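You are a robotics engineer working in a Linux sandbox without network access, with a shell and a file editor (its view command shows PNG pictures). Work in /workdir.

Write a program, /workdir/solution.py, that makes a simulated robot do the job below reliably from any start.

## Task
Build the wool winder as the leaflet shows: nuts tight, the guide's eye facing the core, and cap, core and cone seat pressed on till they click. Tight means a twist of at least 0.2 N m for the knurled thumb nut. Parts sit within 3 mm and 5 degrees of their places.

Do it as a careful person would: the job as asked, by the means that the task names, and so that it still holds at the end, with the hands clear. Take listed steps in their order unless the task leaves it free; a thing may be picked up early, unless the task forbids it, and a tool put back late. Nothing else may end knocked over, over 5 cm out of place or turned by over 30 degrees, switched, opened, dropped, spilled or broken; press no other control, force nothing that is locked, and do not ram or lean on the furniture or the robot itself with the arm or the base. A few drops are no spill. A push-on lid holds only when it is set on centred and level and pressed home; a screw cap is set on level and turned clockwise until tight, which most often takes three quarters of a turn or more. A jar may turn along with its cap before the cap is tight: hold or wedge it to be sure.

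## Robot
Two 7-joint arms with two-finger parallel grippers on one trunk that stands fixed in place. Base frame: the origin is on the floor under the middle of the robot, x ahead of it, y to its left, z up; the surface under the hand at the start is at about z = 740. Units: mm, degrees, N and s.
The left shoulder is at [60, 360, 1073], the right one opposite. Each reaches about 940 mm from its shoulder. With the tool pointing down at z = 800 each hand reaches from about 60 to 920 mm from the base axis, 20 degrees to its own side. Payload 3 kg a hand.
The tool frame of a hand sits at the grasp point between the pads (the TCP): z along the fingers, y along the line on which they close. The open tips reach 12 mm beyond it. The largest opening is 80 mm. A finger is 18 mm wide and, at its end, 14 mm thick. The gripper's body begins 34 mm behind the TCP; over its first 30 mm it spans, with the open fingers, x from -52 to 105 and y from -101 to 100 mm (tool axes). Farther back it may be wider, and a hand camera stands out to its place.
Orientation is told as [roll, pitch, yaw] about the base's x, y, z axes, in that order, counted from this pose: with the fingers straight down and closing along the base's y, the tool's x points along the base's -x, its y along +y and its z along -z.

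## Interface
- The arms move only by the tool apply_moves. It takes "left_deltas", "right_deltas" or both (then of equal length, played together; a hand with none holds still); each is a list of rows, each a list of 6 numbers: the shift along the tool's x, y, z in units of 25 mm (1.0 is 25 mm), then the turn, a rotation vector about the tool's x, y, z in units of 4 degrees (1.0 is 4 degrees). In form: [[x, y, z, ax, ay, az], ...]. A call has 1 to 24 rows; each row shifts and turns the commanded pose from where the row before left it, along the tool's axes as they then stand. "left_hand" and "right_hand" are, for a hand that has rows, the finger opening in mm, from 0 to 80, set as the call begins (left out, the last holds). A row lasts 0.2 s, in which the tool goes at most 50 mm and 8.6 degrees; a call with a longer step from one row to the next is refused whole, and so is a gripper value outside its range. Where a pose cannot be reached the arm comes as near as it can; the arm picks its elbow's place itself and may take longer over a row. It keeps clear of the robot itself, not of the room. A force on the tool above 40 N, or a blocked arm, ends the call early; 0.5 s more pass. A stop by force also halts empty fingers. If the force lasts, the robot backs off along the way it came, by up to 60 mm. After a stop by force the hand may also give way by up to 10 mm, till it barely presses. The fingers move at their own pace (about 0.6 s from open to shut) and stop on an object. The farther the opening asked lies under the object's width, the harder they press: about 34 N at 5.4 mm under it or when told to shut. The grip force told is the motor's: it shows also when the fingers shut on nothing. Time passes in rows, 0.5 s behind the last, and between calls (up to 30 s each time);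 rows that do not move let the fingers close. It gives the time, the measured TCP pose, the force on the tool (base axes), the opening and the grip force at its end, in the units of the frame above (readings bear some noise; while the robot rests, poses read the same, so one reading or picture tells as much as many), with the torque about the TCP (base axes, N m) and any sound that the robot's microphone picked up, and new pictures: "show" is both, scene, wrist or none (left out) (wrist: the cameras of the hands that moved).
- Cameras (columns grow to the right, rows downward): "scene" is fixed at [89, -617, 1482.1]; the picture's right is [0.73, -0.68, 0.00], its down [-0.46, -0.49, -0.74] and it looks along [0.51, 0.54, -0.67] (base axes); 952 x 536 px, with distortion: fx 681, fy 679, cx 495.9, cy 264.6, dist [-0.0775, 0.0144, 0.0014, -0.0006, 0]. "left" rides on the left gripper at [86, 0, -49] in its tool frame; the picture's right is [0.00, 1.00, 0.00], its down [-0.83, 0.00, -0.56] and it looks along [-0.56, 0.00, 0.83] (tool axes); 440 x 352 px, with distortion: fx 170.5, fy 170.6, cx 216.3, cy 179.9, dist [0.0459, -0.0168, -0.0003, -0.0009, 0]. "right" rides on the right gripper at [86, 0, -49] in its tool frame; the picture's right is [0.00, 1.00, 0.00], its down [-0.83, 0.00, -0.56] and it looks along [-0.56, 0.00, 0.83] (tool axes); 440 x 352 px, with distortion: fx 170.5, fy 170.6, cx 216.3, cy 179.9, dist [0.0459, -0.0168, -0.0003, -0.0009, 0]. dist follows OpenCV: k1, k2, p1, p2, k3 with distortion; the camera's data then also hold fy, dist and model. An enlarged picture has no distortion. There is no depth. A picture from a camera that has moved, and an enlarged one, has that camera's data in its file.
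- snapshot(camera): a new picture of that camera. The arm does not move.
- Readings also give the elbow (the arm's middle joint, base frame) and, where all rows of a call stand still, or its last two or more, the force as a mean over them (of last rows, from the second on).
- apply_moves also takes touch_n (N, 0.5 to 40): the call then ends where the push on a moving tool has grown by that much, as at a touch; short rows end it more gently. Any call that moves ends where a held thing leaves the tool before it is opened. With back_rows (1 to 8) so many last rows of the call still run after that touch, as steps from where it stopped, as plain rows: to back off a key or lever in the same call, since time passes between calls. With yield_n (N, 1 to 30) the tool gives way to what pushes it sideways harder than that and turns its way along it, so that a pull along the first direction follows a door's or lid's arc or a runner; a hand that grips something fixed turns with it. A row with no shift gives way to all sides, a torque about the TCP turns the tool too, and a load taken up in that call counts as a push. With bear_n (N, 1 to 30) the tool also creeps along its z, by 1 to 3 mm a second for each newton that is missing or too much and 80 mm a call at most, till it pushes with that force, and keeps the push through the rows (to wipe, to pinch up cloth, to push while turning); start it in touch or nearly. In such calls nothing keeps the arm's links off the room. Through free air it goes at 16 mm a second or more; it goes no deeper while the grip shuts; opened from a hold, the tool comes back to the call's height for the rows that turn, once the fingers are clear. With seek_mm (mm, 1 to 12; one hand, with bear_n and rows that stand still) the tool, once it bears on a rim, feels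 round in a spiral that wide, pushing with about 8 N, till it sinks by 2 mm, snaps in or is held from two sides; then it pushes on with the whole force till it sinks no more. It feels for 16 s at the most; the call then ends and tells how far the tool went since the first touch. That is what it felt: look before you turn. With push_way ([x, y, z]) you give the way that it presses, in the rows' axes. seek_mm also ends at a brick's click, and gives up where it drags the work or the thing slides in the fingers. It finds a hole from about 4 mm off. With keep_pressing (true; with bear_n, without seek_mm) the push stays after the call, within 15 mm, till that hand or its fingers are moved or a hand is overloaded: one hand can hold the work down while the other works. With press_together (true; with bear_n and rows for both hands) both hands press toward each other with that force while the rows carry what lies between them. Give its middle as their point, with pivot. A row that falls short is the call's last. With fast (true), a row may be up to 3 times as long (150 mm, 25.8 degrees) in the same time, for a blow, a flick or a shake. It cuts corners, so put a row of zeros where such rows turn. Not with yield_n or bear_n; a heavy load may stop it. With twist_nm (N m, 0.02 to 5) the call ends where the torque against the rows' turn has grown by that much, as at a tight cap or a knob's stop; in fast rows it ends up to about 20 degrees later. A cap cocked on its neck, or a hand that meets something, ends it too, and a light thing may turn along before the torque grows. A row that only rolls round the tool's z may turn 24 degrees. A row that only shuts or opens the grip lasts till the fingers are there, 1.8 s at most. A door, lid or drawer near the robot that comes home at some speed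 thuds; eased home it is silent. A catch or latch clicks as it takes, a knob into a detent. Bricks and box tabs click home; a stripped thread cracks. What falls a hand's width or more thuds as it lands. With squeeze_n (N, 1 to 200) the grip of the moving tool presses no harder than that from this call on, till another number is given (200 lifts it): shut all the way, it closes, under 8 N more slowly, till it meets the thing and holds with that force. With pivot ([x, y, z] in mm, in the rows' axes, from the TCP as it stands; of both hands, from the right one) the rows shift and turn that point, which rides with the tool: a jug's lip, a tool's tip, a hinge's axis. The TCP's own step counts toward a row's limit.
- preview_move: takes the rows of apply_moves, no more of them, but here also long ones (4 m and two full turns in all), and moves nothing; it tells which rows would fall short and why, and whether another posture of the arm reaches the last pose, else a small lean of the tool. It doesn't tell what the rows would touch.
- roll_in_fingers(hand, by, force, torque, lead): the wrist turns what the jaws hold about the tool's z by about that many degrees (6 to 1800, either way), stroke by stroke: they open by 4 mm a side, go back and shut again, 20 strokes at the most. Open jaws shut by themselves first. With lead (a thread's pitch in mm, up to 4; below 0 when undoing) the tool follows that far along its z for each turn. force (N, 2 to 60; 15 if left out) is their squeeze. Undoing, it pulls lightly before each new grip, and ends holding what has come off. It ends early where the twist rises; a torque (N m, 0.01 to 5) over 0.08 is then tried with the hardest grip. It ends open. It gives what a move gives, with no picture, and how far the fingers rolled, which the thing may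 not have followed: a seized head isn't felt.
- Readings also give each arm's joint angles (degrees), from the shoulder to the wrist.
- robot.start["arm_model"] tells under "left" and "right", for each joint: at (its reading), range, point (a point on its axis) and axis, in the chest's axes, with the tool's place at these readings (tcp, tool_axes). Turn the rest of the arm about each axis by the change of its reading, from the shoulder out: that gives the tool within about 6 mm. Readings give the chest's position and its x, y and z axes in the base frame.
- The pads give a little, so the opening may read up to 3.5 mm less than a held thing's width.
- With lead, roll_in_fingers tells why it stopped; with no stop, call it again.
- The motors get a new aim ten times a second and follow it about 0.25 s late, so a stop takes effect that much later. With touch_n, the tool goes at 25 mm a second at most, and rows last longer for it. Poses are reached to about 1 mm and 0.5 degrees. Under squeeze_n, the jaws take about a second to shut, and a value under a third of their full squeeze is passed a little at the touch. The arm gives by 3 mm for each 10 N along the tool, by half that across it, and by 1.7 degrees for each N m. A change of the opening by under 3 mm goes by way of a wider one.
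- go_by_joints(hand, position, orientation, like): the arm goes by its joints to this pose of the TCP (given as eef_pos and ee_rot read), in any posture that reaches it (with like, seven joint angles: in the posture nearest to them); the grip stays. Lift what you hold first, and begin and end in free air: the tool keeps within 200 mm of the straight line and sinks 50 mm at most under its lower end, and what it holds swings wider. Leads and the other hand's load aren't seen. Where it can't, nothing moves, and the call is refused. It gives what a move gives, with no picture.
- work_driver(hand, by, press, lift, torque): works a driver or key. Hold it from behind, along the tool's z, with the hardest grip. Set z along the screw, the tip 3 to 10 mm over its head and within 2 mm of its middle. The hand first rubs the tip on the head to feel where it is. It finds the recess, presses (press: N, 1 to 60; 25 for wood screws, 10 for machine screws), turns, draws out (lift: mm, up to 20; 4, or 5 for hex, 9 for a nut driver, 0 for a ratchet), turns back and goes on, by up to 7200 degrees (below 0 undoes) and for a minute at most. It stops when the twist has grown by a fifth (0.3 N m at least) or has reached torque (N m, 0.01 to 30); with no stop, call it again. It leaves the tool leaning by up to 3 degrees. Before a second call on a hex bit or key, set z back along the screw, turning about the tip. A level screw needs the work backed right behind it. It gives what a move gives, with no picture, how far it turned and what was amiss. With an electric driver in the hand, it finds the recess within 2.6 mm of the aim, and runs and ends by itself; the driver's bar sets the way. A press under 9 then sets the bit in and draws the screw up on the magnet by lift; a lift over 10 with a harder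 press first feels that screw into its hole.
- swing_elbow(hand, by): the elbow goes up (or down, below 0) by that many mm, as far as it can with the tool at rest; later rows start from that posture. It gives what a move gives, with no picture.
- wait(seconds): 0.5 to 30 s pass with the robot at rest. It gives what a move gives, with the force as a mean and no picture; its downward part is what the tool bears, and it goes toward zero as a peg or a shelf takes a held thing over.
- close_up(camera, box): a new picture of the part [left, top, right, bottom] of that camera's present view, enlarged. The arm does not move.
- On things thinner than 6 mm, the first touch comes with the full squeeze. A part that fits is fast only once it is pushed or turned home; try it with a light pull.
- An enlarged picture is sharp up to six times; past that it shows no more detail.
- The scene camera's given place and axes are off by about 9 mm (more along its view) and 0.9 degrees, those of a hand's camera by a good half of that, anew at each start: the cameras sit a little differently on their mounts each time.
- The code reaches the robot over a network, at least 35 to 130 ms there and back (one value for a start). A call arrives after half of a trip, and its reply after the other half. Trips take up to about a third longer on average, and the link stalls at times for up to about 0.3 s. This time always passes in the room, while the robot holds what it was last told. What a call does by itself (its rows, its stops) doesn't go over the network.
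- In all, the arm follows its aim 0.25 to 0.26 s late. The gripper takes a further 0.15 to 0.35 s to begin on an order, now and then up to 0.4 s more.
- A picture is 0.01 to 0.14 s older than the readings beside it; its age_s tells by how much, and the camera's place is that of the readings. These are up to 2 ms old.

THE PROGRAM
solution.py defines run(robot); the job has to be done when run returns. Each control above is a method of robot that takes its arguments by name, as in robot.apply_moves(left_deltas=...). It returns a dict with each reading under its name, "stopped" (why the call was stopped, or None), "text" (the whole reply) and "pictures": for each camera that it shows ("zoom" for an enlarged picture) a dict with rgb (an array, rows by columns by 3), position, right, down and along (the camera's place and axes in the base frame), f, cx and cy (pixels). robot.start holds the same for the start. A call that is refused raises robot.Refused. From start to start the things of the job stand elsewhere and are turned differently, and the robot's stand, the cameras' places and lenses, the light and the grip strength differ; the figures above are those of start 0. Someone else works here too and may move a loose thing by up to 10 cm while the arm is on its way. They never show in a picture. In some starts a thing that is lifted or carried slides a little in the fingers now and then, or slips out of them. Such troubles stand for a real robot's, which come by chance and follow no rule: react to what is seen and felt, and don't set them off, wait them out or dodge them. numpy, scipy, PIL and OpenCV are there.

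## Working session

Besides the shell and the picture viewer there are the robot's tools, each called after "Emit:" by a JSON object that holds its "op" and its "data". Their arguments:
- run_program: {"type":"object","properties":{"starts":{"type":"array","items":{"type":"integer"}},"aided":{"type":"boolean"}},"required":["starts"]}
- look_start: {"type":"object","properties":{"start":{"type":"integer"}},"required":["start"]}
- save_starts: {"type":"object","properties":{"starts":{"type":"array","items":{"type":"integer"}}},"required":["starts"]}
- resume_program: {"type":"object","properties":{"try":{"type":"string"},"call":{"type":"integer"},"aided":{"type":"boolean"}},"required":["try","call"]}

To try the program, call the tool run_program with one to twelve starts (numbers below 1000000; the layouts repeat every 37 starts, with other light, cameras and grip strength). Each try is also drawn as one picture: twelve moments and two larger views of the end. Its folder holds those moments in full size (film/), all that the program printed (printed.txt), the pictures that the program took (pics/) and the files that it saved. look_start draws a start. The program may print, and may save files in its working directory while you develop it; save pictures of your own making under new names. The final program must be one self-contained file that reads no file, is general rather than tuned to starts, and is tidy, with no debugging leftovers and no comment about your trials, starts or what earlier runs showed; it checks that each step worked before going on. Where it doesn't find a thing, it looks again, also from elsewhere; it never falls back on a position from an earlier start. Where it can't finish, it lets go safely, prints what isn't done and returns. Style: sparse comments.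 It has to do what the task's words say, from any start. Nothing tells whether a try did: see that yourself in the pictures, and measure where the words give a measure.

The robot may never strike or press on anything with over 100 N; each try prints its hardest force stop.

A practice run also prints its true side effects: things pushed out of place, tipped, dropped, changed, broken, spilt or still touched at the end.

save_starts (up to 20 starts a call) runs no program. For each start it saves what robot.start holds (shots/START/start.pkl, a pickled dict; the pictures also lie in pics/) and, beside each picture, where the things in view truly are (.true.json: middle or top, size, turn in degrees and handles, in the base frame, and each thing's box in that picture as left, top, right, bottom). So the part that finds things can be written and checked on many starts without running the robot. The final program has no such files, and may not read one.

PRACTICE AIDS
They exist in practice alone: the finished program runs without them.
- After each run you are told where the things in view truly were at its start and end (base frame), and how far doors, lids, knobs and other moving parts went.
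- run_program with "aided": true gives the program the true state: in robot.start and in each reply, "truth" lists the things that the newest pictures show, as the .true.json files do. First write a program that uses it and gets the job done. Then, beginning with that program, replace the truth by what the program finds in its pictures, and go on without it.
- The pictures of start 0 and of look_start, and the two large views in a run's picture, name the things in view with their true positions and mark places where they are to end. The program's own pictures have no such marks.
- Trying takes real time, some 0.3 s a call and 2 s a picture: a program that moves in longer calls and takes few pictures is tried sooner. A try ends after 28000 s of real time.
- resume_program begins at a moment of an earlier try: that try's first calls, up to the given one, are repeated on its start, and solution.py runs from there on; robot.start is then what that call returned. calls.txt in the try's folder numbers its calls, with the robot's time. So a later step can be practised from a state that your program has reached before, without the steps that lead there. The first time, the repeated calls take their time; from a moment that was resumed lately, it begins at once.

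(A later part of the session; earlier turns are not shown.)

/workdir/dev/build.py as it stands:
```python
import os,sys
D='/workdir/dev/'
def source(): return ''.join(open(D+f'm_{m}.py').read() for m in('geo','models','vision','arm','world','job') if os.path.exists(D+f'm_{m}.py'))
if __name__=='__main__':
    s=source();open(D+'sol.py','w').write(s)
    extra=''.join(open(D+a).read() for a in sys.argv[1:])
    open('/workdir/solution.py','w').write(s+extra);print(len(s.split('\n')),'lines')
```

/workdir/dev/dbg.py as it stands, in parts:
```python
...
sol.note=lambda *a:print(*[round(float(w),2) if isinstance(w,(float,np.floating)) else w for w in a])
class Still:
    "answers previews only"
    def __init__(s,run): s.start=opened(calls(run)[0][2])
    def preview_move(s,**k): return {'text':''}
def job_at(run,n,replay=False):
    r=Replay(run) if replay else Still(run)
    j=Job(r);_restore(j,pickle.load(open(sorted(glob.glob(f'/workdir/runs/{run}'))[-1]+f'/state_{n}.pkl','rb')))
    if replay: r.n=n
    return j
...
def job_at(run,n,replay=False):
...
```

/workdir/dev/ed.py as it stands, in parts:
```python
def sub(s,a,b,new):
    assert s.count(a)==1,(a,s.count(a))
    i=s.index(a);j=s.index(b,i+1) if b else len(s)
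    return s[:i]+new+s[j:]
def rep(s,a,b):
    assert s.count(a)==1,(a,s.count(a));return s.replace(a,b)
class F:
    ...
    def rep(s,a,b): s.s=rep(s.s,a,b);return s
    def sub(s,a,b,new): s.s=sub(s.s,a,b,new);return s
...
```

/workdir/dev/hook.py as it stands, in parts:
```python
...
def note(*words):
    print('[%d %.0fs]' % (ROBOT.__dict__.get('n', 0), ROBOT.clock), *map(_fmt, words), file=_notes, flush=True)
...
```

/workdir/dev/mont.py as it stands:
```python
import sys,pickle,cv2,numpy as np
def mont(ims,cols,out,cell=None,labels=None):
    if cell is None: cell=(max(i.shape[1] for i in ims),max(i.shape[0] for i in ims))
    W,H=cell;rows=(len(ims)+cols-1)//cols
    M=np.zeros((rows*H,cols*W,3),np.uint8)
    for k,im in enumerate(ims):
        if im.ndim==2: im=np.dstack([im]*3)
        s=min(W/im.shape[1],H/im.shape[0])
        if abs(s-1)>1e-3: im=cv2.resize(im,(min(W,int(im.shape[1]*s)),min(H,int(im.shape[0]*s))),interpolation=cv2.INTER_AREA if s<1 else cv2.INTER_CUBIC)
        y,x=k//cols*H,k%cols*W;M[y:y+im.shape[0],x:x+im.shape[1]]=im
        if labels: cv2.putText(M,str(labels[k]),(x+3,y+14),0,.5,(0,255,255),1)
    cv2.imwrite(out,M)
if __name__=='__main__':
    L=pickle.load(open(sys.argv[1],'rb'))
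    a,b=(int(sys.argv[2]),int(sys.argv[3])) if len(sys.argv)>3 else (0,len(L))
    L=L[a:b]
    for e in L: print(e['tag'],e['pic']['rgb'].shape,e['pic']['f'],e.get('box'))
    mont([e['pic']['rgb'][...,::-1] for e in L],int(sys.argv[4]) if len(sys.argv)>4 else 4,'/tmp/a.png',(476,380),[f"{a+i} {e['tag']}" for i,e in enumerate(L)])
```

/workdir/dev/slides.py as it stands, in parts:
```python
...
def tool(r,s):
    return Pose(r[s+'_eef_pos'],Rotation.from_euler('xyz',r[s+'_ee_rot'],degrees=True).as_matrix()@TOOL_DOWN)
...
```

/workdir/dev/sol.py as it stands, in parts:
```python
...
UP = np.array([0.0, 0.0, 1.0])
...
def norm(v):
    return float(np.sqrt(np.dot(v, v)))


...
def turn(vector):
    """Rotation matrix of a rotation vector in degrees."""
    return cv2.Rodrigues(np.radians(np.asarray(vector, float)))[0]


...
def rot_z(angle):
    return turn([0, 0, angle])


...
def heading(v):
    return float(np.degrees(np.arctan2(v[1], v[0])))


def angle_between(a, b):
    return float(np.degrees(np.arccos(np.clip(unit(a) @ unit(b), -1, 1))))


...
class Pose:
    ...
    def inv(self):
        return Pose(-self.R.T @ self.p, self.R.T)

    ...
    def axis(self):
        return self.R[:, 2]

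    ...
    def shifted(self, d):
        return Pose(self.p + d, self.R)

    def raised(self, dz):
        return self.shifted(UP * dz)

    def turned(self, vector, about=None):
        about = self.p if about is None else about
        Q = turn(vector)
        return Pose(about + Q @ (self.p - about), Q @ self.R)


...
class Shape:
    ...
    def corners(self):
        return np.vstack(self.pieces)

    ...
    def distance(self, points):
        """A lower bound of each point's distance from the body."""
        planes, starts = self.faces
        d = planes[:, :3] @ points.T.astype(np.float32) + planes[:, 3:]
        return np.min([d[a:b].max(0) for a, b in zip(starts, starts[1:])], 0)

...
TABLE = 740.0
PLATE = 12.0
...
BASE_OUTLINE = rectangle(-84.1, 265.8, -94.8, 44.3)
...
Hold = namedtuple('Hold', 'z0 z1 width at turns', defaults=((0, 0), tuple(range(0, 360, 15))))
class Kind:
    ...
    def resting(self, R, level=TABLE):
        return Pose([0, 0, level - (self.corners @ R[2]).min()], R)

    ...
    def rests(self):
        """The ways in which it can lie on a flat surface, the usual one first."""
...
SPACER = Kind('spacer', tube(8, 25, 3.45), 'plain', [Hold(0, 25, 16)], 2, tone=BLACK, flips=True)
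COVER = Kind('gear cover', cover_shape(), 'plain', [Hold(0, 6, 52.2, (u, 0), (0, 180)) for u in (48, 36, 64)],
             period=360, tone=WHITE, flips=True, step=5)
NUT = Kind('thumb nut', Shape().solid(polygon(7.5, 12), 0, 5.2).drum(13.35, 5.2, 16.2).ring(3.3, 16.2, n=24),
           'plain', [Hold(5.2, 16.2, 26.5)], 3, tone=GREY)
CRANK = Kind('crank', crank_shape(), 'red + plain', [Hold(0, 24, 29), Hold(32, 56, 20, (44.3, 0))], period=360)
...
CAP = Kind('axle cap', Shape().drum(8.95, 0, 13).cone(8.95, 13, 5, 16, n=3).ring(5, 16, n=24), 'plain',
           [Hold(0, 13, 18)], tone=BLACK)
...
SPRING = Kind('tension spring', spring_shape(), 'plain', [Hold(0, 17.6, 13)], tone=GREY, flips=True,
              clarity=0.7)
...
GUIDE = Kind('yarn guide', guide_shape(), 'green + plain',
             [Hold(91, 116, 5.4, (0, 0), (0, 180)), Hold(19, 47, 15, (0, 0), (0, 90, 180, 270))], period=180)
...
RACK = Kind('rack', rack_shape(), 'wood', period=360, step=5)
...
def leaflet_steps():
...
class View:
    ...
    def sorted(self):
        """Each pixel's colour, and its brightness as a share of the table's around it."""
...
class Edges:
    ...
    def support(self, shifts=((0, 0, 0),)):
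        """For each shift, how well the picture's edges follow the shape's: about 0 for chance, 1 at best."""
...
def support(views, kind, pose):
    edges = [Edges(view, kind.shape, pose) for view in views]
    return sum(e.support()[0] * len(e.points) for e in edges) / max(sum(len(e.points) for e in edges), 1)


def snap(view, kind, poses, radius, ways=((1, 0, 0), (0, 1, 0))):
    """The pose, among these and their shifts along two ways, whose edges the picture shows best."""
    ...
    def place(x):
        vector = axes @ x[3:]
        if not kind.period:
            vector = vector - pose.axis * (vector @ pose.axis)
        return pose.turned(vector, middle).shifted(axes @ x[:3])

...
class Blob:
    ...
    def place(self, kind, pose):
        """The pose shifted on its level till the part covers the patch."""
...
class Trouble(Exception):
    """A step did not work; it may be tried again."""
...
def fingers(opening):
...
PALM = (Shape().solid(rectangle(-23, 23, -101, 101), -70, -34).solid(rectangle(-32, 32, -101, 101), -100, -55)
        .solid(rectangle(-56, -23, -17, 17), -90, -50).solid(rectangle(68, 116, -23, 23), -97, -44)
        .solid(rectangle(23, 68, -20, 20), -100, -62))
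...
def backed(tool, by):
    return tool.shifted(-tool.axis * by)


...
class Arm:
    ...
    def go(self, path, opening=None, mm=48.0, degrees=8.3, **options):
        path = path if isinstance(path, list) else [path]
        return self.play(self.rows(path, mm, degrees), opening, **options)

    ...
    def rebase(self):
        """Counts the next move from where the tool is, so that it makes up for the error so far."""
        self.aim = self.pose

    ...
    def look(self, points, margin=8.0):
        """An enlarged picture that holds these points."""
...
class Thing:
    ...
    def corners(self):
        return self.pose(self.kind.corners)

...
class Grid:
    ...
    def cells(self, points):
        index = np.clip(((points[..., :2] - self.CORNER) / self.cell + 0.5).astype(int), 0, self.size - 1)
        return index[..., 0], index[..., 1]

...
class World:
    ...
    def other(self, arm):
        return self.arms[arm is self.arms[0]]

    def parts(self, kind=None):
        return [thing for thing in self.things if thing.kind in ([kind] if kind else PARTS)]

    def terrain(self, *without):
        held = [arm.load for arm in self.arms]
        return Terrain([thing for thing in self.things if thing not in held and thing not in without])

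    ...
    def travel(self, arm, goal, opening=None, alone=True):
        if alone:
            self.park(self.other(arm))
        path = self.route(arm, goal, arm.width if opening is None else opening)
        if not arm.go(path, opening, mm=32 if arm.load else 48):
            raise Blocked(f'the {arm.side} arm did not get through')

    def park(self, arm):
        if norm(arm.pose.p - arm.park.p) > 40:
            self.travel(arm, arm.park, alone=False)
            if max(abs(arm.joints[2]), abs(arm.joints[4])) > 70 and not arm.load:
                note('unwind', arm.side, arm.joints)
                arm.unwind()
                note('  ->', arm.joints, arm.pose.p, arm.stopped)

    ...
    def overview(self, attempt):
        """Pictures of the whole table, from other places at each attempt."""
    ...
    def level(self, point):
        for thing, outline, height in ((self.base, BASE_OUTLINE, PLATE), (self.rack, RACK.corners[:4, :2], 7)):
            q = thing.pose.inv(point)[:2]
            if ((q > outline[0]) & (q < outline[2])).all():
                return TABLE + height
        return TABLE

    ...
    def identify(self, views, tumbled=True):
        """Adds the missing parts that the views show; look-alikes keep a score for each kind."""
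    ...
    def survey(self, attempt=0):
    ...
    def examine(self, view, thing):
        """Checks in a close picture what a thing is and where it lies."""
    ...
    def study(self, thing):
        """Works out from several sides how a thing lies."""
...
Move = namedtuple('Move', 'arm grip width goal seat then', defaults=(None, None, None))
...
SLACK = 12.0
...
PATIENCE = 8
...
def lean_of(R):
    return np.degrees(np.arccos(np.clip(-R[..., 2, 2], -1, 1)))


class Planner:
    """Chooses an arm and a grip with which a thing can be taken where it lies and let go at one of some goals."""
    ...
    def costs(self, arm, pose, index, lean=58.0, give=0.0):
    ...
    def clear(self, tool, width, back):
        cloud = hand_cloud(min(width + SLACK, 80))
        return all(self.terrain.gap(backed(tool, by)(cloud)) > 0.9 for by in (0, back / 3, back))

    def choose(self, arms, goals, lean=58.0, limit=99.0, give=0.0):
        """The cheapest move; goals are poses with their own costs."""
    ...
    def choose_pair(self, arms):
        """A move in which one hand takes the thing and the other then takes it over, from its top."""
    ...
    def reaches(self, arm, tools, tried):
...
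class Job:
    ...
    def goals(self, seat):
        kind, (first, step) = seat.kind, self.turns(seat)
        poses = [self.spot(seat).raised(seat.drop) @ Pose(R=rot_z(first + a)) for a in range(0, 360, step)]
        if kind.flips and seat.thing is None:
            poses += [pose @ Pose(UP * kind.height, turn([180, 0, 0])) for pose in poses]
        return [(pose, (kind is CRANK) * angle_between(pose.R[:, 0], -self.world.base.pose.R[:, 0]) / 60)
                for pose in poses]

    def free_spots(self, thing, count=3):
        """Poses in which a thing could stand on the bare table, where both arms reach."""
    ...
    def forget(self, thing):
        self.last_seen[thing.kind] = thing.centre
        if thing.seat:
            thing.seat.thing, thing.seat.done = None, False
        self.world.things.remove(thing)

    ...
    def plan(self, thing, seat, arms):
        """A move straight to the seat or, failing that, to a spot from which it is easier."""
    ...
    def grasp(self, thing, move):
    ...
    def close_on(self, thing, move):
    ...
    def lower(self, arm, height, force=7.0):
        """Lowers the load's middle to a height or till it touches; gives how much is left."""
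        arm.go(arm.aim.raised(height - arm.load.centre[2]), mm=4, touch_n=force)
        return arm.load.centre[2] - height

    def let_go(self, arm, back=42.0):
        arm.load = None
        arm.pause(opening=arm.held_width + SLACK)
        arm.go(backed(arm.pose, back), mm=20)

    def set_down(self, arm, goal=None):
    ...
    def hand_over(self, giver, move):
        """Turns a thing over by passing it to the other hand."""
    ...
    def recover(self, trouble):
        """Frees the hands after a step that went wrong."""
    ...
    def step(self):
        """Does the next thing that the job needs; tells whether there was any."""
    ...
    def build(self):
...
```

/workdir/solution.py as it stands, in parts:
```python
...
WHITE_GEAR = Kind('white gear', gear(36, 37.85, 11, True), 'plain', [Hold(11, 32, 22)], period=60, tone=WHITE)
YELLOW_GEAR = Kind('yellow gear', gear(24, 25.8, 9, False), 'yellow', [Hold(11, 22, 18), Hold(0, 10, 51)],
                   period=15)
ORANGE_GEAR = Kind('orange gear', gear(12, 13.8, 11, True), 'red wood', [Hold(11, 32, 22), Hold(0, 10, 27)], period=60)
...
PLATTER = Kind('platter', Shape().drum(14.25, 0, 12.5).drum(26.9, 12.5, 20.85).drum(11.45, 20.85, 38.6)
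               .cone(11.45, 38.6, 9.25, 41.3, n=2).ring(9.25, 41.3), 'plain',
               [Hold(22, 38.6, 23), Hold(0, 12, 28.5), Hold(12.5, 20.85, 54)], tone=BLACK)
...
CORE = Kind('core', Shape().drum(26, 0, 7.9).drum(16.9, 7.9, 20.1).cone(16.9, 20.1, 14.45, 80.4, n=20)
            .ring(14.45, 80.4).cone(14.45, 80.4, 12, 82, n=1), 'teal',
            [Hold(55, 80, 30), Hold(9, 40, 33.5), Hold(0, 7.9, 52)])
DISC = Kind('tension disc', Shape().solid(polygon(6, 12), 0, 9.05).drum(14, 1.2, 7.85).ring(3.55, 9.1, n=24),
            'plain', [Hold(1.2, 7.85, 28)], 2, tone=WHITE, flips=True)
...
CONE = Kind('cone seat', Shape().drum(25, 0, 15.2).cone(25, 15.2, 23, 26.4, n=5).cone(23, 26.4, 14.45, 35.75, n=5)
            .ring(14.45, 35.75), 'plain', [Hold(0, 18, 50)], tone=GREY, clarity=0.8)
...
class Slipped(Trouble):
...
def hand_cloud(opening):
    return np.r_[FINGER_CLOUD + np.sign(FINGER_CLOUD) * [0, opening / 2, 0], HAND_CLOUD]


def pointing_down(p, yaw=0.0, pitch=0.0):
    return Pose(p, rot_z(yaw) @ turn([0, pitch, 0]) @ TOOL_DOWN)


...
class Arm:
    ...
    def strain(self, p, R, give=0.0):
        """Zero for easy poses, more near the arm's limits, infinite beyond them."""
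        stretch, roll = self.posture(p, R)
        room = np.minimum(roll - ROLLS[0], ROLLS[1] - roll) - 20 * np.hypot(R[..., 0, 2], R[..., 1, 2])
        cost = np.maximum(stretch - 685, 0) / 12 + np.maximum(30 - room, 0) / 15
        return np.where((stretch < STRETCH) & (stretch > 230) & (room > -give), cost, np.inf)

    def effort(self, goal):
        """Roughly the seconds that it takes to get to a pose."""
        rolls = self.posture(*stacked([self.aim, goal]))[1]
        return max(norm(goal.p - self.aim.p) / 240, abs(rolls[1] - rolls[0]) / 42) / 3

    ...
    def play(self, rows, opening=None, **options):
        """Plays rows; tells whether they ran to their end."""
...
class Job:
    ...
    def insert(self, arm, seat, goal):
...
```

```bash
cd /workdir/dev; export OMP_NUM_THREADS=1 OPENBLAS_NUM_THREADS=1; cat ed.py; cat > tumble.py <<'E'
from dbg import *
rng=np.random.default_rng(int(sys.argv[1]))
only=sys.argv[2:] 
run='017_start12'
states=dict(zip(range(18),(37,52,65,78,91,106,120,203,282,297,319,338,370,385,405,405,405,405)))
for i,seat0 in enumerate(leaflet_steps()):
    kind=seat0.kind
    if i in(4,7,13,15) or only and not any(o in kind.name for o in only):continue
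    for R0 in kind.rests[1:]:
        res=[]
        for trial in range(4):
            j=job_at(run,states[i]);w=j.world;seat=j.seats[i]
            for t in w.parts(kind):
                if t.seat is None:w.things.remove(t)
            ter=w.terrain()
            while True:
                at=np.r_[rng.uniform(380,800),rng.uniform(-380,380),0]
                p=Pose(R=rot_z(rng.uniform(0,360)))@kind.resting(R0);p=p.shifted((at-p(kind.middle))*[1,1,0])
                if (ter.wide[ter.cells(p(kind.cloud))]<TABLE+1).all():break
            t=Thing(kind,p);w.things.append(t);chain='';t0=time.time()
            for k in range(4):
                m=j.plan(t,seat,w.arms)
                if m is None:chain+='X';break
                if m.seat:chain+='S%d'%lean_of((m.goal@m.grip.inv).R);break
                if m.then:
                    chain+='H';t.pose=j.free_spots(t)[0][0]
                else:
                    chain+='r(%d,%d,%d)'%(lean_of((t.pose@m.grip.inv).R),lean_of((m.goal@m.grip.inv).R),angle_between(m.goal.axis,UP));t.pose=m.goal
                    if kind is not CRANK and 1<angle_between(m.goal.axis,UP)<20: t.pose=Pose(m.goal.p*[1,1,0]+UP*TABLE,rot_z(m.goal.yaw))
            res.append(chain+' %.0fs'%(time.time()-t0))
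        print(kind.name,'axis %.0f'%angle_between(R0[:,2],UP),res,flush=True)
E
python tumble.py 1
```

```text
def sub(s,a,b,new):
    assert s.count(a)==1,(a,s.count(a))
    i=s.index(a);j=s.index(b,i+1) if b else len(s)
    return s[:i]+new+s[j:]
def rep(s,a,b):
    assert s.count(a)==1,(a,s.count(a));return s.replace(a,b)
class F:
    def __init__(s,n): s.n=f'/workdir/dev/m_{n}.py';s.s=open(s.n).read()
    def rep(s,a,b): s.s=rep(s.s,a,b);return s
    def sub(s,a,b,new): s.s=sub(s.s,a,b,new);return s
    def __enter__(s): return s
    def __exit__(s,e,*a):
        if e is None: open(s.n,'w').write(s.s)
white gear axis 90 ['r(34,55,0)S0 1s', 'r(34,55,0)S0 1s', 'r(34,55,0)S0 1s', 'r(34,55,0)S0 1s']
white gear axis 128 ['X 0s', 'X 0s', 'X 0s', 'X 1s']
white gear axis 180 ['X 0s', 'X 0s', 'X 0s', 'X 0s']
yellow gear axis 90 ['HS0 1s', 'HS0 6s', 'HS0 6s', 'HS0 2s']
yellow gear axis 141 ['HS0 1s', 'HS0 1s', 'HS0 1s', 'HS0 1s']
yellow gear axis 180 ['HS0 1s', 'HS0 2s', 'HS0 2s', 'HS0 2s']
orange gear axis 92 ['HS0 5s', 'HS0 3s', 'HS0 5s', 'HS0 6s']
orange gear axis 180 ['X 6s', 'HS0 6s', 'X 6s', 'X 3s']
spacer axis 90 ['HS0 2s', 'X 0s', 'X 2s', 'HS0 3s']
gear cover axis 90 ['X 0s', 'X 0s', 'X 0s', 'X 0s']
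gear cover axis 90 ['X 0s', 'r(50,40,0)S0 0s', 'r(50,40,0)S0 0s', 'r(50,40,0)S0 0s']
gear cover axis 90 ['r(50,40,0)S0 0s', 'X 0s', 'X 0s', 'r(50,40,0)S0 0s']
gear cover axis 90 ['X 0s', 'X 0s', 'X 0s', 'X 0s']
thumb nut axis 42 ['S0 0s', 'r(18,23,0)S0 0s', 'r(18,23,0)S0 0s', 'S0 0s']
thumb nut axis 90 ['X 1s', 'HS0 3s', 'HS0 1s', 'X 0s']
thumb nut axis 180 ['HS0 2s', 'HS0 2s', 'HS0 2s', 'HS0 2s']
crank axis 79 ['r(23,30,25)S16 2s', 'S32 0s', 'r(40,28,25)S8 0s', 'S32 0s']
crank axis 90 ['HS16 2s', 'HS16 3s', 'HS8 5s', 'HS8 2s']
crank axis 90 ['HS8 3s', 'HS8 2s', 'HS8 4s', 'HS8 2s']
crank axis 138 ['HS8 3s', 'HS8 3s', 'HS8 3s', 'HS8 4s']
crank axis 138 ['HS8 2s', 'HS8 2s', 'HS16 3s', 'HS8 3s']
crank axis 145 ['HS16 3s', 'HS8 3s', 'HS8 3s', 'HS8 3s']
crank axis 145 ['HS8 3s', 'HS8 2s', 'HS8 2s', 'HS8 3s']
platter axis 45 ['S23 0s', 'S23 0s', 'S24 0s', 'S31 0s']
platter axis 90 ['r(51,39,0)S0 1s', 'r(50,39,0)S0 1s', 'r(34,55,0)S0 1s', 'HS0 3s']
platter axis 130 ['HS0 2s', 'HS0 2s', 'HS0 2s', 'HS0 3s']
platter axis 180 ['HS0 3s', 'HS0 3s', 'HS0 1s', 'HS0 3s']
axle cap axis 90 ['X 5s', 'X 3s', 'X 2s', 'X 3s']
axle cap axis 142 ['X 6s', 'X 4s', 'X 5s', 'X 8s']
axle cap axis 180 ['X 5s', 'X 7s', 'X 3s', 'X 5s']
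core axis 99 ['r(50,48,0)S0 1s', 'HS0 6s', 'HS0 1s', 'r(50,48,0)S0 1s']
core axis 180 ['HS0 2s', 'HS0 2s', 'HS0 4s', 'HS0 4s']
tension disc axis 90 ['HS0 4s', 'HS0 3s', 'HS0 2s', 'HS0 6s']
tension spring axis 90 ['X 1s', 'X 1s', 'X 0s', 'X 1s']
cone seat axis 90 ['X 8s', 'X 3s', 'X 5s', 'X 6s']
cone seat axis 100 ['HS0 4s', 'X 3s', 'HS0 5s', 'X 3s']
cone seat axis 132 ['HS0 3s', 'HS0 4s', 'HS0 3s', 'HS0 3s']
cone seat axis 180 ['HS0 2s', 'HS0 2s', 'HS0 1s', 'HS0 2s']
yarn guide axis 86 ['HS0 1s', 'r(30,55,0)S0 0s', 'r(30,55,0)S0 0s', 'r(46,39,0)S0 0s']
yarn guide axis 86 ['r(46,39,0)S0 0s', 'X 0s', 'r(46,39,0)S0 0s', 'r(46,39,0)S0 0s']
yarn guide axis 90 ['X 0s', 'X 0s', 'X 0s', 'X 0s']
yarn guide axis 90 ['X 0s', 'X 0s', 'X 0s', 'X 0s']
yarn guide axis 90 ['X 0s', 'X 0s', 'X 0s', 'X 0s']
yarn guide axis 90 ['X 0s', 'X 0s', 'X 0s', 'X 0s']
yarn guide axis 90 ['X 0s', 'HS0 1s', 'HS0 0s', 'HS0 1s']
yarn guide axis 90 ['HS0 0s', 'HS0 1s', 'HS0 1s', 'X 0s']
yarn guide axis 180 ['HS0 2s', 'HS0 2s', 'HS0 2s', 'HS0 1s']
```

```bash
cd /workdir/dev; cat exp1.py; grep -hE "==|TROUBLE|grasp|set down|study|meeting" ../runs/016_start*/notes.txt | cut -c1-170 | head -80
```

```text
import os
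_start=int(os.getcwd().split('start')[-1])
def _flip(job,thing):
    "turns an upright part over, by the hand-over in reverse"
    w=job.world;kind=thing.kind;pl=Planner(w,thing)
    import __main__
    g=grips_of(kind);flipped=Grips(*[x[lean_of(g.R)>170] for x in g])
    real=lean_of
    move=None
    for arm in sorted(w.arms,key=lambda a:norm(a.shoulder-thing.centre))[:1]:
        cost=pl.costs(arm,thing.pose,slice(None))[0]+g.cost
        for i in cost.argsort()[:300:3]:
            first=Pose(g.p[i],g.R[i]);cloud=first(thinned(hand_cloud(g.width[i]),5));cloud=cloud[np.linalg.norm(cloud,axis=1)<150]
            if not pl.clear(thing.pose@first,g.width[i],40):continue
            for k in flipped.cost.argsort()[:200]:
                second=Pose(flipped.p[k],flipped.R[k]);wd=flipped.width[k]
                if all(b.distance(second.inv(cloud)).min()>2.2 for b in (fingers(wd),fingers(wd+SLACK),PALM)):
                    move=Move(arm,first.inv,g.width[i],then=Move(w.other(arm),second.inv,wd));break
            if move:break
    w.travel(move.arm,backed(thing.pose@move.grip.inv,42),60)
    w.examine(move.arm.look(thing.corners,13),thing)
    job.grasp(thing,move)
    rests=kind.rests;kind.rests=[turn([180,0,0])]
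    try: job.hand_over(move.arm,move.then)
    finally: kind.rests=rests
    job.forget(thing)
def _torques(job,seat):
    arm,yaw,span=job.sweep(seat);w=job.world
    tool=pointing_down(seat.thing.pose.p+UP*NUT_GRIP,yaw-20)
    w.travel(arm,tool.raised(25),40);arm.go(tool,mm=5,touch_n=10)
    arm.pause(opening=0,squeeze_n=200)
    def show(tag):
        r=ROBOT.close_up(camera=arm.side,box=[150,200,300,320])
        t=[t['yaw'] for t in r.get('truth') or [] if 'nut' in t['name'] and norm(np.array(t['centre'])-seat.thing.centre)<8]
        note(tag,arm.pose.yaw,t,arm.torque,arm.force,arm.stopped and arm.stopped[:60],[x for x in arm.text.split('\n') if 'heard' in x])
    show('start');arm.roll(-20,2);show('undo')
    for k in range(12):
        arm.roll(6,1.0);show('turn')
    arm.pause(opening=40);arm.go(backed(arm.pose,42),mm=20)
def _run(robot):
    job=Job(robot);w=job.world;w.survey()
    if _start in (3,18):
        for kind in ((CAP,CORE,NUT) if _start==3 else (CONE,YELLOW_GEAR,PLATTER)):
            seat=next(s for s in job.seats if s.kind is kind)
            try:
                note('FLIP',kind.name);th=job.loose(kind);th.kind=kind;_flip(job,th)
                for _ in range(3):
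                    th=job.loose(kind);note('found',th.kind.name,th.centre,th.pose.axis)
                    job.goals=lambda seat:[(Pose([2000,0,0]),0)]
                    m=job.take(th,seat);note('axis',th.pose.axis)
                    if m.then: job.hand_over(m.arm,m.then);break
                    job.set_down(m.arm,m.goal);break
            except Trouble as e:
                note('TROUBLE',e,[(a.side,a.pose.p,a.stopped) for a in w.arms]);job.recover(e)
                for a in w.arms:
                    if a.load: job.set_down(a)
        return
    for s in job.seats[:12]:
        s.done=True
        s.thing=Thing(s.kind,job.spot(s)@Pose(R=rot_z(180*(s.kind is CRANK))));s.thing.seat=s
    terrain=World.terrain
    def fake(self,*without):
        held=[a.load for a in self.arms]
        return Terrain([t for t in self.things+[s.thing for s in job.seats[:12]] if t not in held and t not in without])
    World.terrain=fake
    job.build()
    if _start==17:_torques(job,job.seats[15])
[35 55s] study [('crank', 0.78)] [ 515.92 -391.83  763.39] [-0.2  -0.34  0.92]
[35 55s] == fit tension disc
[37 77s] grasp right tension disc tcp in part [ 0.   0.  13.2] lean 0.0 roll (434, -81) q7 -62.1
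[49 94s] == fit tension disc
[59 112s] TROUBLE the tension disc could not be taken [('left', array([ 432.2,  480.5, 1029.7]), None), ('right', array([ 807.3, -200.7,  843.8]), None)]
[59 112s] == fit tension disc
[61 115s] TROUBLE that is no tension disc [('left', array([ 432.2,  480.5, 1029.7]), None), ('right', array([ 650.9, -216.8,  796.9]), None)]
[61 115s] == fit tension disc
[64 123s] TROUBLE that is no tension disc [('left', array([811.5, 121.5, 793.4]), None), ('right', array([ 431.6, -479.6, 1028.2]), None)]
[64 123s] == fit tension disc
[67 129s] TROUBLE that is no tension disc [('left', array([783.2,  17.5, 798.9]), None), ('right', array([ 431.6, -479.6, 1028.2]), None)]
[67 129s] == fit tension disc
[73 144s] grasp right tension disc tcp in part [ 0.  -0.  15.2] lean 16.0 roll (683, -154) q7 -130.5
[86 167s] == fit tension spring
[86 167s] TROUBLE the tension spring could not be taken [('left', array([ 427.8,  481.1, 1029.1]), None), ('right', array([589.8, -85.4, 826.6]), None)]
[86 167s] == fit tension spring
[90 180s] TROUBLE that is no tension spring [('left', array([742.9,  48.5, 796.8]), None), ('right', array([ 431.7, -479. , 1031. ]), None)]
[91 181s] == fit tension spring
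[93 185s] TROUBLE that is no tension spring [('left', array([680.1, 389.5, 799.2]), None), ('right', array([ 431.7, -479. , 1031. ]), None)]
[35 57s] study [('crank', 0.82)] [ 832.31 -344.33  762.98] [-0.33 -0.22  0.92]
[35 57s] == fit tension disc
[37 76s] TROUBLE that is no tension disc [('left', array([ 430.3,  479.5, 1029.7]), None), ('right', array([ 473.4, -215.2,  794.1]), None)]
[37 76s] == fit tension disc
[39 77s] grasp right tension disc tcp in part [ 0.   0.  13.2] lean 0.0 roll (303, 21) q7 26.7
[52 96s] == fit tension disc
[54 99s] grasp right tension disc tcp in part [ 0.   0.  13.2] lean 0.0 roll (421, 25) q7 23.2
[66 115s] == fit tension spring
[68 121s] grasp right tension spring tcp in part [ 0.  0. 16.] lean 0.0 roll (629, -126) q7 -110.5
[79 136s] == fit thumb nut
[82 146s] grasp left thumb nut tcp in part [ 0.   0.  17.2] lean 0.0 roll (640, -20) q7 -4.5
[95 167s] == screw thumb nut
[211 333s] == fit cone seat
[213 337s] grasp right cone seat tcp in part [ 0.  0. 16.] lean 0.0 roll (545, 1) q7 6.8
[225 354s] == fit yarn guide
[227 357s] grasp right yarn guide tcp in part [  0.   0. 113.] lean 0.0 roll (541, 14) q7 18.8
[35 60s] study [('crank', 0.73)] [ 650.53 -321.51  763.19] [0.37 0.12 0.92]
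[37 80s] grasp right cone seat tcp in part [ 0.  0. 16.] lean 0.0 roll (376, 45) q7 51.8
[42 85s] meeting [430.   100.   863.47] [ 0.  1. -0.] [-0.87 -0.   -0.5 ] [428.88 152.5  862.82] [-0. -1. -0.] [ 0. -0.  1.]
[57 115s] set down cone seat 1.77 [420.07 101.09 759.64]
[68 133s] study [('cone seat', 0.49)] [419.56  99.89 758.27] [ 0.  0. -1.]
[71 143s] TROUBLE the cone seat could not be taken [('left', array([420.3,  99.3, 811.6]), None), ('right', array([ 434. , -482. , 1029.5]), None)]
[73 146s] grasp left yellow gear tcp in part [ 0.  0. 25.] lean 0.0 roll (482, -112) q7 -106.5
[78 151s] meeting [ 430.   -100.    863.47] [ 0. -1.  0.] [-0.87 -0.    0.5 ] [ 429.8  -167.07  863.59] [-0.  1. -0.] [-0.87 -0.   -0.5 ]
[92 180s] set down yellow gear 9.46 [ 440.48 -120.57  760.46]
[99 195s] grasp left yellow gear tcp in part [0. 0. 0.] lean 1.07 roll (535, -156) q7 89.4
[107 207s] meeting [ 430.   -100.    855.54] [-0. -1. -0.] [-0. -0.  1.] [ 430.   -165.44  854.33] [ 0.  1. -0.] [-0.71  0.    0.71]
[109 216s] TROUBLE the left arm did not get through [('left', array([ 438.6, -109.1,  817.5]), None), ('right', array([ 431. , -226.5,  854.8]), None)]
[36 67s] study [('crank', 0.68)] [612.58 -21.2  771.64] [0.23 0.17 0.96]
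[39 94s] grasp right axle cap tcp in part [ 0.  0. 14.] lean 0.0 roll (545, -93) q7 -71.1
[44 98s] meeting [430.   100.   896.59] [ 0.  1. -0.] [-0.5   0.   -0.87] [430.38 148.43 897.24] [ 0. -1. -0.] [-0.87 -0.    0.5 ]
[53 121s] TROUBLE the right arm did not get through [('left', array([432.6, 105.4, 893.9]), None), ('right', array([427.7,  65.5, 910.8]), 'stopped in row 4 (left hand): 
```

```bash
cd /workdir/dev; export OMP_NUM_THREADS=1 OPENBLAS_NUM_THREADS=1; cp -r /workdir/dev /tmp/dev_017 2>/dev/null; cat > t.py <<'E'
from ed import F
with F('models') as f:
    f.rep("""             [Hold(91, 116, 5.4, (0, 0), (0, 180)), Hold(19, 47, 15, (0, 0), (0, 90, 180, 270))], period=180)""",
"""             [Hold(91, 116, 5.4, (0, 0), (0, 180)), Hold(19, 47, 15, (0, 0), (0, 90, 180, 270))], period=180)""")
with F('arm') as f:
    f.rep('''    def unwind(self):''','''    @property
    def wound(self):
        return abs(self.joints[0]) > 110 or max(abs(self.joints[2]), abs(self.joints[4])) > 70

    def unwind(self):''')
with F('world') as f:
    f.sub('''    @property
    def lies_plainly(self):''','''    def accounts_for''','')
    f.sub('''    def park(self, arm):''','''    def vantage''','''    def park(self, arm):
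        if norm(arm.pose.p - arm.park.p) > 40:
            self.travel(arm, arm.park, alone=False)
            if arm.wound and not arm.load:
                note('unwind', arm.side, arm.joints)
                arm.unwind()

''')
    f.sub('''    def level(self, point):''','''    def guesses''','''    def level(self, point, margin=0.0):
        for thing, outline, height in ((self.base, BASE_OUTLINE, PLATE), (self.rack, RACK.corners[:4, :2], 7)):
            q = thing.pose.inv(point)[:2]
            if ((q > outline[0] - margin) & (q < outline[2] + margin)).all():
                return TABLE + height
        return TABLE

    def lies_plainly(self, thing):
        """Whether a thing's height and lean go without saying."""
        low = thing.corners[:, 2].min() < TABLE + 2 and self.level(thing.centre, thing.kind.radius + 5) == TABLE
        return bool(thing.seat) or abs(thing.pose.axis[2]) > 0.998 and (low and thing.kind.round
                                                                        or thing.kind in (COVER, GUIDE))

''')
    f.rep("if near and (kind is CRANK or support(near[:1], kind, snap(near[0], kind, [pose], 5.0)) > 0.15):",
"""if near and (kind is CRANK or overlap > 0.85
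                         or support(near[:1], kind, snap(near[0], kind, [pose], 5.0)) > 0.15):""")
    f.rep("def identify(self, views, tumbled=True):","def identify(self, views, tumbled=True, effort=0):")
    f.rep("score > (0.3 if coloured else 0.5) and","score > (0.3 if coloured else 0.5) - 0.03 * effort and")
    f.rep("self.identify(self.overview(effort + 1))","self.identify(self.overview(effort + 1), effort=effort)")
    f.rep("""        if fit < 0.38 * kind.clarity:
""","""        if fit < 0.38 * kind.clarity or norm((pose.p - thing.pose.p)[:2]) > 5 and kind.round:
""")
    f.rep("""            return False
        thing.kind, thing.pose, thing.scores, thing.views = kind""","""            return False
        if not kind.period:
            pose = pose @ Pose(R=rot_z(heading(pose.R[2])))
        thing.kind, thing.pose, thing.scores, thing.views = kind""")
with F('job') as f:
    f.rep("PATIENCE = 8","PATIENCE = 20")
    f.rep("2.0 if hold.z1 - hold.z0 < 15 else 3.0)","np.clip((hold.z1 - hold.z0) // 5, 1, 3))")
    f.rep("heights, (0, 4, 8)))","heights, (0, 4, 7, 10)))")
    f.sub('''        upright = np.flatnonzero(lean_of(grips.R) < 10)''','''    def place(self''','''        upright = np.flatnonzero(lean_of(grips.R) < 10)
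        upright = upright[grips.cost[upright].argsort()][:400]
        for arm in arms:
            cost = self.costs(arm, start, slice(None))[0] + grips.cost
            order = cost.argsort()[:np.isfinite(cost).sum()]
            sorts = np.c_[grips.p[order, 2], grips.R[order, 2, 2], grips.R[order, 2, 0], grips.width[order]]
            for i in order[np.sort(np.unique(sorts.round(2), axis=0, return_index=True)[1])][:60]:
                first, width = Pose(grips.p[i], grips.R[i]), grips.width[i]
                if self.clear(start @ first, width, 40):
                    cloud = first(np.r_[fingers(width).cloud(4), fingers(width).corners, PALM.cloud(20)])
                    for k in upright:
                        second = Pose(grips.p[k], grips.R[k])
                        bodies = fingers(grips.width[k]), fingers(grips.width[k] + SLACK), PALM
                        if all(body.distance(second.inv(cloud)).min() > 3.2 for body in bodies):
                            then = Move(self.world.other(arm), second.inv, grips.width[k])
                            options.append((cost[i] + grips.cost[k], Move(arm, first.inv, width, then=then)))
                            break
        return next((move for _, move in sorted(options, key=lambda option: option[0])
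                     if self.reaches(move.arm, [start @ move.grip.inv], tried)), None)

''')
    f.rep('''    def free_spots(self, thing, count=3):
        """Poses in which a thing could stand on the bare table, where both arms reach."""
''','''    def free_spots(self, thing, rest=None, tilts=(0,)):
        """Poses in which a thing could be let go on the bare table, where both arms reach."""
''')
    f.rep('''        for _ in range(count):
            i = cost.argmin()
            for yaw in range(0, 360, 30):
                pose = Pose(R=rot_z(yaw)) @ kind.resting(kind.rests[0])
''','''        for _ in range(3):
            i = cost.argmin()
            for yaw, tilt, flip in itertools.product(range(0, 360, 30), tilts, (0, 180)[:1 + kind.flips]):
                pose = kind.resting(rot_z(yaw) @ turn([0, tilt + flip, 0]) @ (kind.rests[0] if rest is None else rest))
''')
    f.sub('''        spots = self.free_spots(thing)
        return planner.choose(arms, spots) or''','''    def grasp(self''','''        spots, tilts = self.free_spots(thing), (-12, 12)
        move = planner.choose(arms, spots) or planner.choose(arms, spots, give=45.0)
        if not move and thing.kind in (SPACER, CAP, SPRING, NUT):
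            move = planner.choose(arms, self.free_spots(thing, tilts=tilts))
        move = move or planner.choose_pair(arms)
        if not move and thing.kind.round and thing.pose.axis[2] < -0.3:
            on_its_side = turn([0, -np.copysign(90, thing.pose.R[2, 0]), 0])
            move = planner.choose(arms, self.free_spots(thing, on_its_side, tilts))
        return move

    def take(self, thing, seat=None):
        """Takes a thing for a seat; gives the move, or None if the thing turns out to be of another kind."""
        world, kind = self.world, seat.kind if seat else thing.kind
        for _ in range(3):
            if not world.lies_plainly(thing) and not thing.views and not world.study(thing):
                break
            if kind not in thing.scores:
                return None
            thing.kind = kind
            move = self.plan(thing, seat, world.arms)
            if move is None:
                break
            world.travel(move.arm, backed(thing.pose @ move.grip.inv, 42), max(move.width + SLACK + 8, 50))
            if world.examine(move.arm.look(thing.corners, 13), thing):
                move = thing.kind is kind and self.plan(thing, seat, [move.arm])
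                if move:
                    return self.grasp(thing, move)
            elif thing.views or not world.study(thing):
                break
        self.forget(thing)
        raise Trouble(f'the {kind.name} could not be taken')

''')
    f.rep('''        arm.go(backed(tool, 28), move.width + SLACK, mm=14)
        thing.views''','''        arm.rebase()
        arm.go(backed(tool, 28), move.width + SLACK, mm=14)
        thing.views''')
    f.rep('''        if not arm.go(pose @ move.grip.inv, mm=5, touch_n=12):
            raise''','''        tool = pose @ move.grip.inv
        if not arm.go(tool, mm=5, touch_n=12):
            if tool.inv(arm.pose.p)[2] < -1.5:
                raise''')
    f.rep('''fingers met something at the {thing.kind.name}')
''','''fingers met something at the {thing.kind.name}')
            arm.go(backed(arm.pose, 1))
''')
    f.rep("arm.pose.p - (pose @ move.grip.inv).p, 'force'","arm.pose.p - tool.p, 'force'")
    f.rep('''        taker.go(backed(thing.pose @ move.grip.inv, 28), mm=14)
        self.close_on(thing, move)
        self.let_go(giver, 90)
        self.set_down(taker)
''','''        taker.rebase()
        taker.go(backed(thing.pose @ move.grip.inv, 28), mm=14)
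        self.close_on(thing, move)
        self.let_go(giver, 90)
''')
    f.rep('''        move = self.take(thing, seat)
        arm, goal = move.arm, move.goal
        if move.then:
            return self.hand_over(arm, move.then)
        if move.seat is None:
            return self.set_down(arm, goal)
''','''        move = self.take(thing, seat)
        if move is None:
            return
        arm, goal = move.arm, move.goal
        if move.then:
            self.hand_over(arm, move.then)
            arm = move.then.arm
            goal = Planner(self.world, thing).place(arm, self.goals(seat)) if seat.kind is GUIDE else None
        if not goal or not (move.seat or move.then):
            return self.set_down(arm, goal)
''')
    f.rep('''"""The cheapest goal for a thing that is held already, or else the place that it came from."""''','''"""The cheapest goal for a thing that is held already."""''')
    f.rep("if options else self.thing.taken_from","if options else None")
    f.rep("place(arm, self.free_spots(thing))","place(arm, self.free_spots(thing)) or thing.taken_from")
    f.rep('''        if not world.surveyed:
            world.survey(self.troubles)
        elif holding:
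            self.set_down(holding[0])
''','''        wound = [arm for arm in world.arms if arm.wound and norm(arm.pose.p - arm.park.p) > 40]
        if not world.surveyed:
            world.survey(self.troubles)
        elif holding:
            self.set_down(holding[0])
        elif wound:
            world.park(wound[0])
''')
    f.sub('''    def build(self):''',None,'''    def build(self):
        trouble = None
        for _ in range(200):
            try:
                if trouble:
                    self.recover(trouble)
                trouble = None
                if not self.step():
                    return
            except self.failures as error:
                trouble, self.troubles = error, self.troubles + 1
                note('TROUBLE', repr(trouble), [(a.side, a.pose.p, a.stopped) for a in self.world.arms])
                if self.troubles > PATIENCE:
                    break
        self.give_up(trouble)

    def give_up(self, trouble):
        with contextlib.suppress(*self.failures):
            self.recover(trouble)
        for arm in self.world.arms:
            with contextlib.suppress(*self.failures):
                if arm.load:
                    self.set_down(arm)
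            with contextlib.suppress(*self.failures):
                if arm.load:
                    self.lower(arm, TABLE, 4.0)
                    self.let_go(arm)
                self.world.park(arm)
        left = [seat.kind.name for seat in self.seats if not seat.done]
        print(f'Stopped: {trouble or "too many steps"}. Not done:', ', '.join(left) or 'the last check')


def run(robot):
    Job(robot).build()
''')
    f.rep("        self.last_seen, self.troubles = {}, 0\n","        self.last_seen, self.troubles = {}, 0\n        self.failures = Trouble, robot.Refused, ValueError, cv2.error\n")
with F('geo') as f:
    f.rep("import copy\n","import contextlib\nimport copy\n")
E
python t.py && python build.py hook.py && sed -i 's/^class Still:/class Still:\n    class Refused(Exception):pass/' dbg.py && sed -i 's/if kind is not CRANK and 1<angle_between(m.goal.axis,UP)<20: t.pose=.*/a=angle_between(m.goal.axis,UP)\n                    if kind.round and 1<min(a%90,-a%90)<20:\n                        Q=rot_z(heading(m.goal.R[:,1])-90)@turn([0,np.copysign(round(a\/90)*90,-m.goal.R[2,0]),0]);q=kind.resting(Q);t.pose=q.shifted((t.centre-q(kind.middle))*[1,1,0])/' tumble.py && python tumble.py 1 spacer nut cap spring guide cone orange
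```

```text
2061 lines
orange gear axis 92 ['HS0 7s', 'HS0 10s', 'HS0 11s', 'HS0 4s']
orange gear axis 180 ['HS0 8s', 'HS0 7s', 'HS0 5s', 'HS0 7s']
spacer axis 90 ['r(44,32,167)S0 1s', 'r(44,32,167)S0 1s', 'r(44,32,167)S0 2s', 'r(50,27,11)S0 1s']
thumb nut axis 42 ['S0 0s', 'r(12,48,0)S0 1s', 'S0 0s', 'S0 0s']
thumb nut axis 90 ['r(50,27,11)S0 1s', 'HS0 2s', 'r(50,27,11)S0 1s', 'r(50,27,11)S0 1s']
thumb nut axis 180 ['HS0 1s', 'HS0 1s', 'HS0 1s', 'HS0 1s']
axle cap axis 90 ['X 11s', 'X 1s', 'X 3s', 'r(24,53,11)S0 1s']
axle cap axis 142 ['X 1s', 'X 1s', 'r(22,17,102)r(50,27,11)S0 10s', 'r(22,17,102)r(50,27,11)S0 8s']
axle cap axis 180 ['r(29,48,102)r(50,27,11)S0 7s', 'r(29,48,102)X 14s', 'X 3s', 'X 2s']
tension spring axis 90 ['X 1s', 'r(50,27,11)S0 2s', 'X 5s', 'X 1s']
cone seat axis 90 ['r(34,55,0)S0 1s', 'r(34,55,0)S0 1s', 'r(34,55,0)S0 1s', 'r(34,55,0)S0 1s']
cone seat axis 100 ['HS0 11s', 'HS0 11s', 'HS0 9s', 'HS0 11s']
cone seat axis 132 ['HS0 5s', 'HS0 7s', 'HS0 2s', 'HS0 6s']
cone seat axis 180 ['HS0 2s', 'HS0 1s', 'HS0 3s', 'HS0 3s']
yarn guide axis 86 ['HS0 1s', 'r(38,48,0)S0 0s', 'r(46,39,0)S0 0s', 'r(46,39,0)S0 0s']
yarn guide axis 86 ['r(46,39,0)S0 0s', 'r(46,39,0)S0 0s', 'r(46,39,0)S0 0s', 'r(46,39,0)S0 0s']
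yarn guide axis 90 ['X 0s', 'X 0s', 'X 0s', 'X 0s']
yarn guide axis 90 ['X 0s', 'X 0s', 'X 0s', 'X 0s']
yarn guide axis 90 ['X 0s', 'X 0s', 'X 0s', 'X 0s']
yarn guide axis 90 ['X 0s', 'X 0s', 'X 0s', 'X 0s']
yarn guide axis 90 ['HS0 1s', 'HS0 2s', 'HS0 2s', 'HS0 3s']
yarn guide axis 90 ['HS0 3s', 'HS0 3s', 'HS0 2s', 'HS0 2s']
yarn guide axis 180 ['HS0 2s', 'HS0 1s', 'HS0 1s', 'HS0 2s']
```

```bash
cd /workdir/dev; export OMP_NUM_THREADS=1 OPENBLAS_NUM_THREADS=1; cat > t.py <<'E'
from ed import F
with F('job') as f:
    f.rep('''    def choose(self, arms, goals, lean=58.0, limit=99.0, give=0.0):
        """The cheapest move; goals are poses with their own costs."""
        grips, start, tried = self.grips, self.thing.pose, {}
''','''    def choose(self, arms, goals, lean=58.0, limit=99.0, give=0.0, start=None):
        """The cheapest move; goals are poses with their own costs."""
        grips, start, tried = self.grips, start or self.thing.pose, {}
''')
    f.sub('''        spots, tilts = self.free_spots(thing), (-12, 12)''','''    def take(self''','''        kind, spots = thing.kind, self.free_spots(thing)
        rocking = self.free_spots(thing, tilts=ROCKING) if kind in (SPACER, CAP, SPRING, NUT) else spots
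        return (planner.choose(arms, spots) or planner.choose(arms, spots, give=45.0) or planner.choose(arms, rocking)
                or planner.choose_pair(arms) or self.detour(planner, arms, rocking))

    def detour(self, planner, arms, upright):
        """A move that lays a fallen thing where it can be stood up."""
        thing = planner.thing
        rests = [turn([0, a, 0]) for a in (90, -90)] if thing.kind.round else [thing.pose.R]
        for pose, _ in (goal for rest in rests for goal in self.free_spots(thing, rest)):
            tilted = [pose.turned(pose.R[:, 1] * a, pose(thing.kind.middle)) for a in ROCKING * thing.kind.round]
            move = planner.choose(arms, [(pose, 0)] + [(goal.raised(1.5), 3) for goal in tilted])
            if move and planner.choose(self.world.arms, upright, start=pose):
                return move
        return None

''')
    f.rep("PATIENCE = 20\n","ROCKING = (-12, 12)\nPATIENCE = 20\n")
E
python t.py && python build.py hook.py; python - <<'E'
from dbg import *
for R in GUIDE.rests: print(R[2])
E
python tumble.py 1 cap spring
```

```text
2068 lines
[0. 0. 1.]
[1.   0.   0.07]
[-1.    0.    0.07]
[-0.65 -0.76  0.  ]
[ 0.65 -0.76  0.  ]
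[0.65 0.76 0.  ]
[-0.65  0.76  0.  ]
[ 0. -1.  0.]
[0. 1. 0.]
[ 0.  0. -1.]
axle cap axis 90 ['r(0,0,90)r(24,53,11)S0 10s', 'r(0,0,90)r(24,53,11)S0 13s', 'r(25,53,11)S0 1s', 'r(25,53,11)S0 1s']
axle cap axis 142 ['r(22,29,90)r(24,53,11)S0 14s', 'r(22,29,90)r(24,53,11)S0 11s', 'X 7s', 'r(22,29,90)r(24,53,11)S0 19s']
axle cap axis 180 ['r(29,48,102)r(24,53,11)S0 8s', 'X 6s', 'r(29,48,102)r(50,27,11)S0 6s', 'r(29,48,102)r(50,27,11)S0 7s']
tension spring axis 90 ['r(0,0,90)r(50,27,11)S0 12s', 'r(50,27,11)S0 2s', 'r(50,27,11)S0 1s', 'r(50,27,11)S0 2s']
```

```bash
cd /workdir/dev; export OMP_NUM_THREADS=1 OPENBLAS_NUM_THREADS=1; cat > t.py <<'E'
from ed import F
with F('job') as f:
    f.rep('''                return move
        return None

    def take''','''                return move
        return planner.choose(arms, self.free_spots(thing, thing.pose.R))

    def take''')
    f.rep("PATIENCE = 20\n","PATIENCE = 14\n")
    f.rep("self.last_seen, self.troubles = {}, 0","self.last_seen, self.tries = {}, 0")
    f.rep("world.survey(self.troubles)","world.survey(self.tries)")
    f.sub('''    def build(self):''','''    def give_up''','''    def build(self):
        trouble, record = None, 0
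        while self.tries < PATIENCE:
            try:
                if trouble:
                    self.recover(trouble)
                trouble = None
                if not self.step():
                    return
            except self.failures as error:
                trouble = error
                note('TROUBLE', repr(trouble), [(a.side, a.pose.p, a.stopped) for a in self.world.arms])
            done = sum(seat.done for seat in self.seats)
            self.tries, record = (0, done) if done > record else (self.tries + 1, record)
        self.give_up(trouble)

''')
E
python t.py; cat > exp2.py <<'E'
import os
_start=int(os.getcwd().split('start')[-1])
_DROPS={1:[SPACER,CAP,SPRING,GUIDE],2:[ORANGE_GEAR,NUT,CORE,CONE],4:[YELLOW_GEAR,SPACER,CRANK,PLATTER],5:[WHITE_GEAR,COVER,CAP,DISC,GUIDE]}.get(_start%37,[])
_aim=Job.aim
def _dropping(self,arm,seat,goal,check=True):
    if seat.kind in _DROPS:
        _DROPS.remove(seat.kind);w=self.world;thing=arm.load
        kind=thing.kind
        if kind is COVER: thing.kind=WHITE_GEAR
        spot=self.free_spots(thing)[0][0].p;thing.kind=kind
        options=[]
        for yaw in range(0,360,20):
            tool=pointing_down(spot,yaw)@Pose(R=turn([0,50*(kind is not COVER),0]))
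            tool=tool.raised(TABLE+22-tool(np.r_[hand_cloud(40),arm.grip(kind.cloud)])[:,2].min())
            gap=w.terrain().gap(tool(np.r_[hand_cloud(60),arm.grip(kind.cloud)]),True)
            options.append((arm.strain(tool.p,tool.R)+arm.effort(tool)+10*(gap<5),yaw,tool))
        w.travel(arm,min(options)[2]);note('DROP',kind.name,thing.centre)
        arm.play([[0.]*6]*3,arm.held_width+25) if setattr(arm,'load',None) is None else 0
        arm.load=thing
        raise Slipped('dropped on purpose')
    return _aim(self,arm,seat,goal,check)
Job.aim=_dropping
E
python build.py hook.py exp2.py; cd /tmp && python -c "
import sys;sys.path.insert(0,'/workdir')
import py_compile;py_compile.compile('/workdir/solution.py',doraise=True)"
```

```text
2068 lines
```

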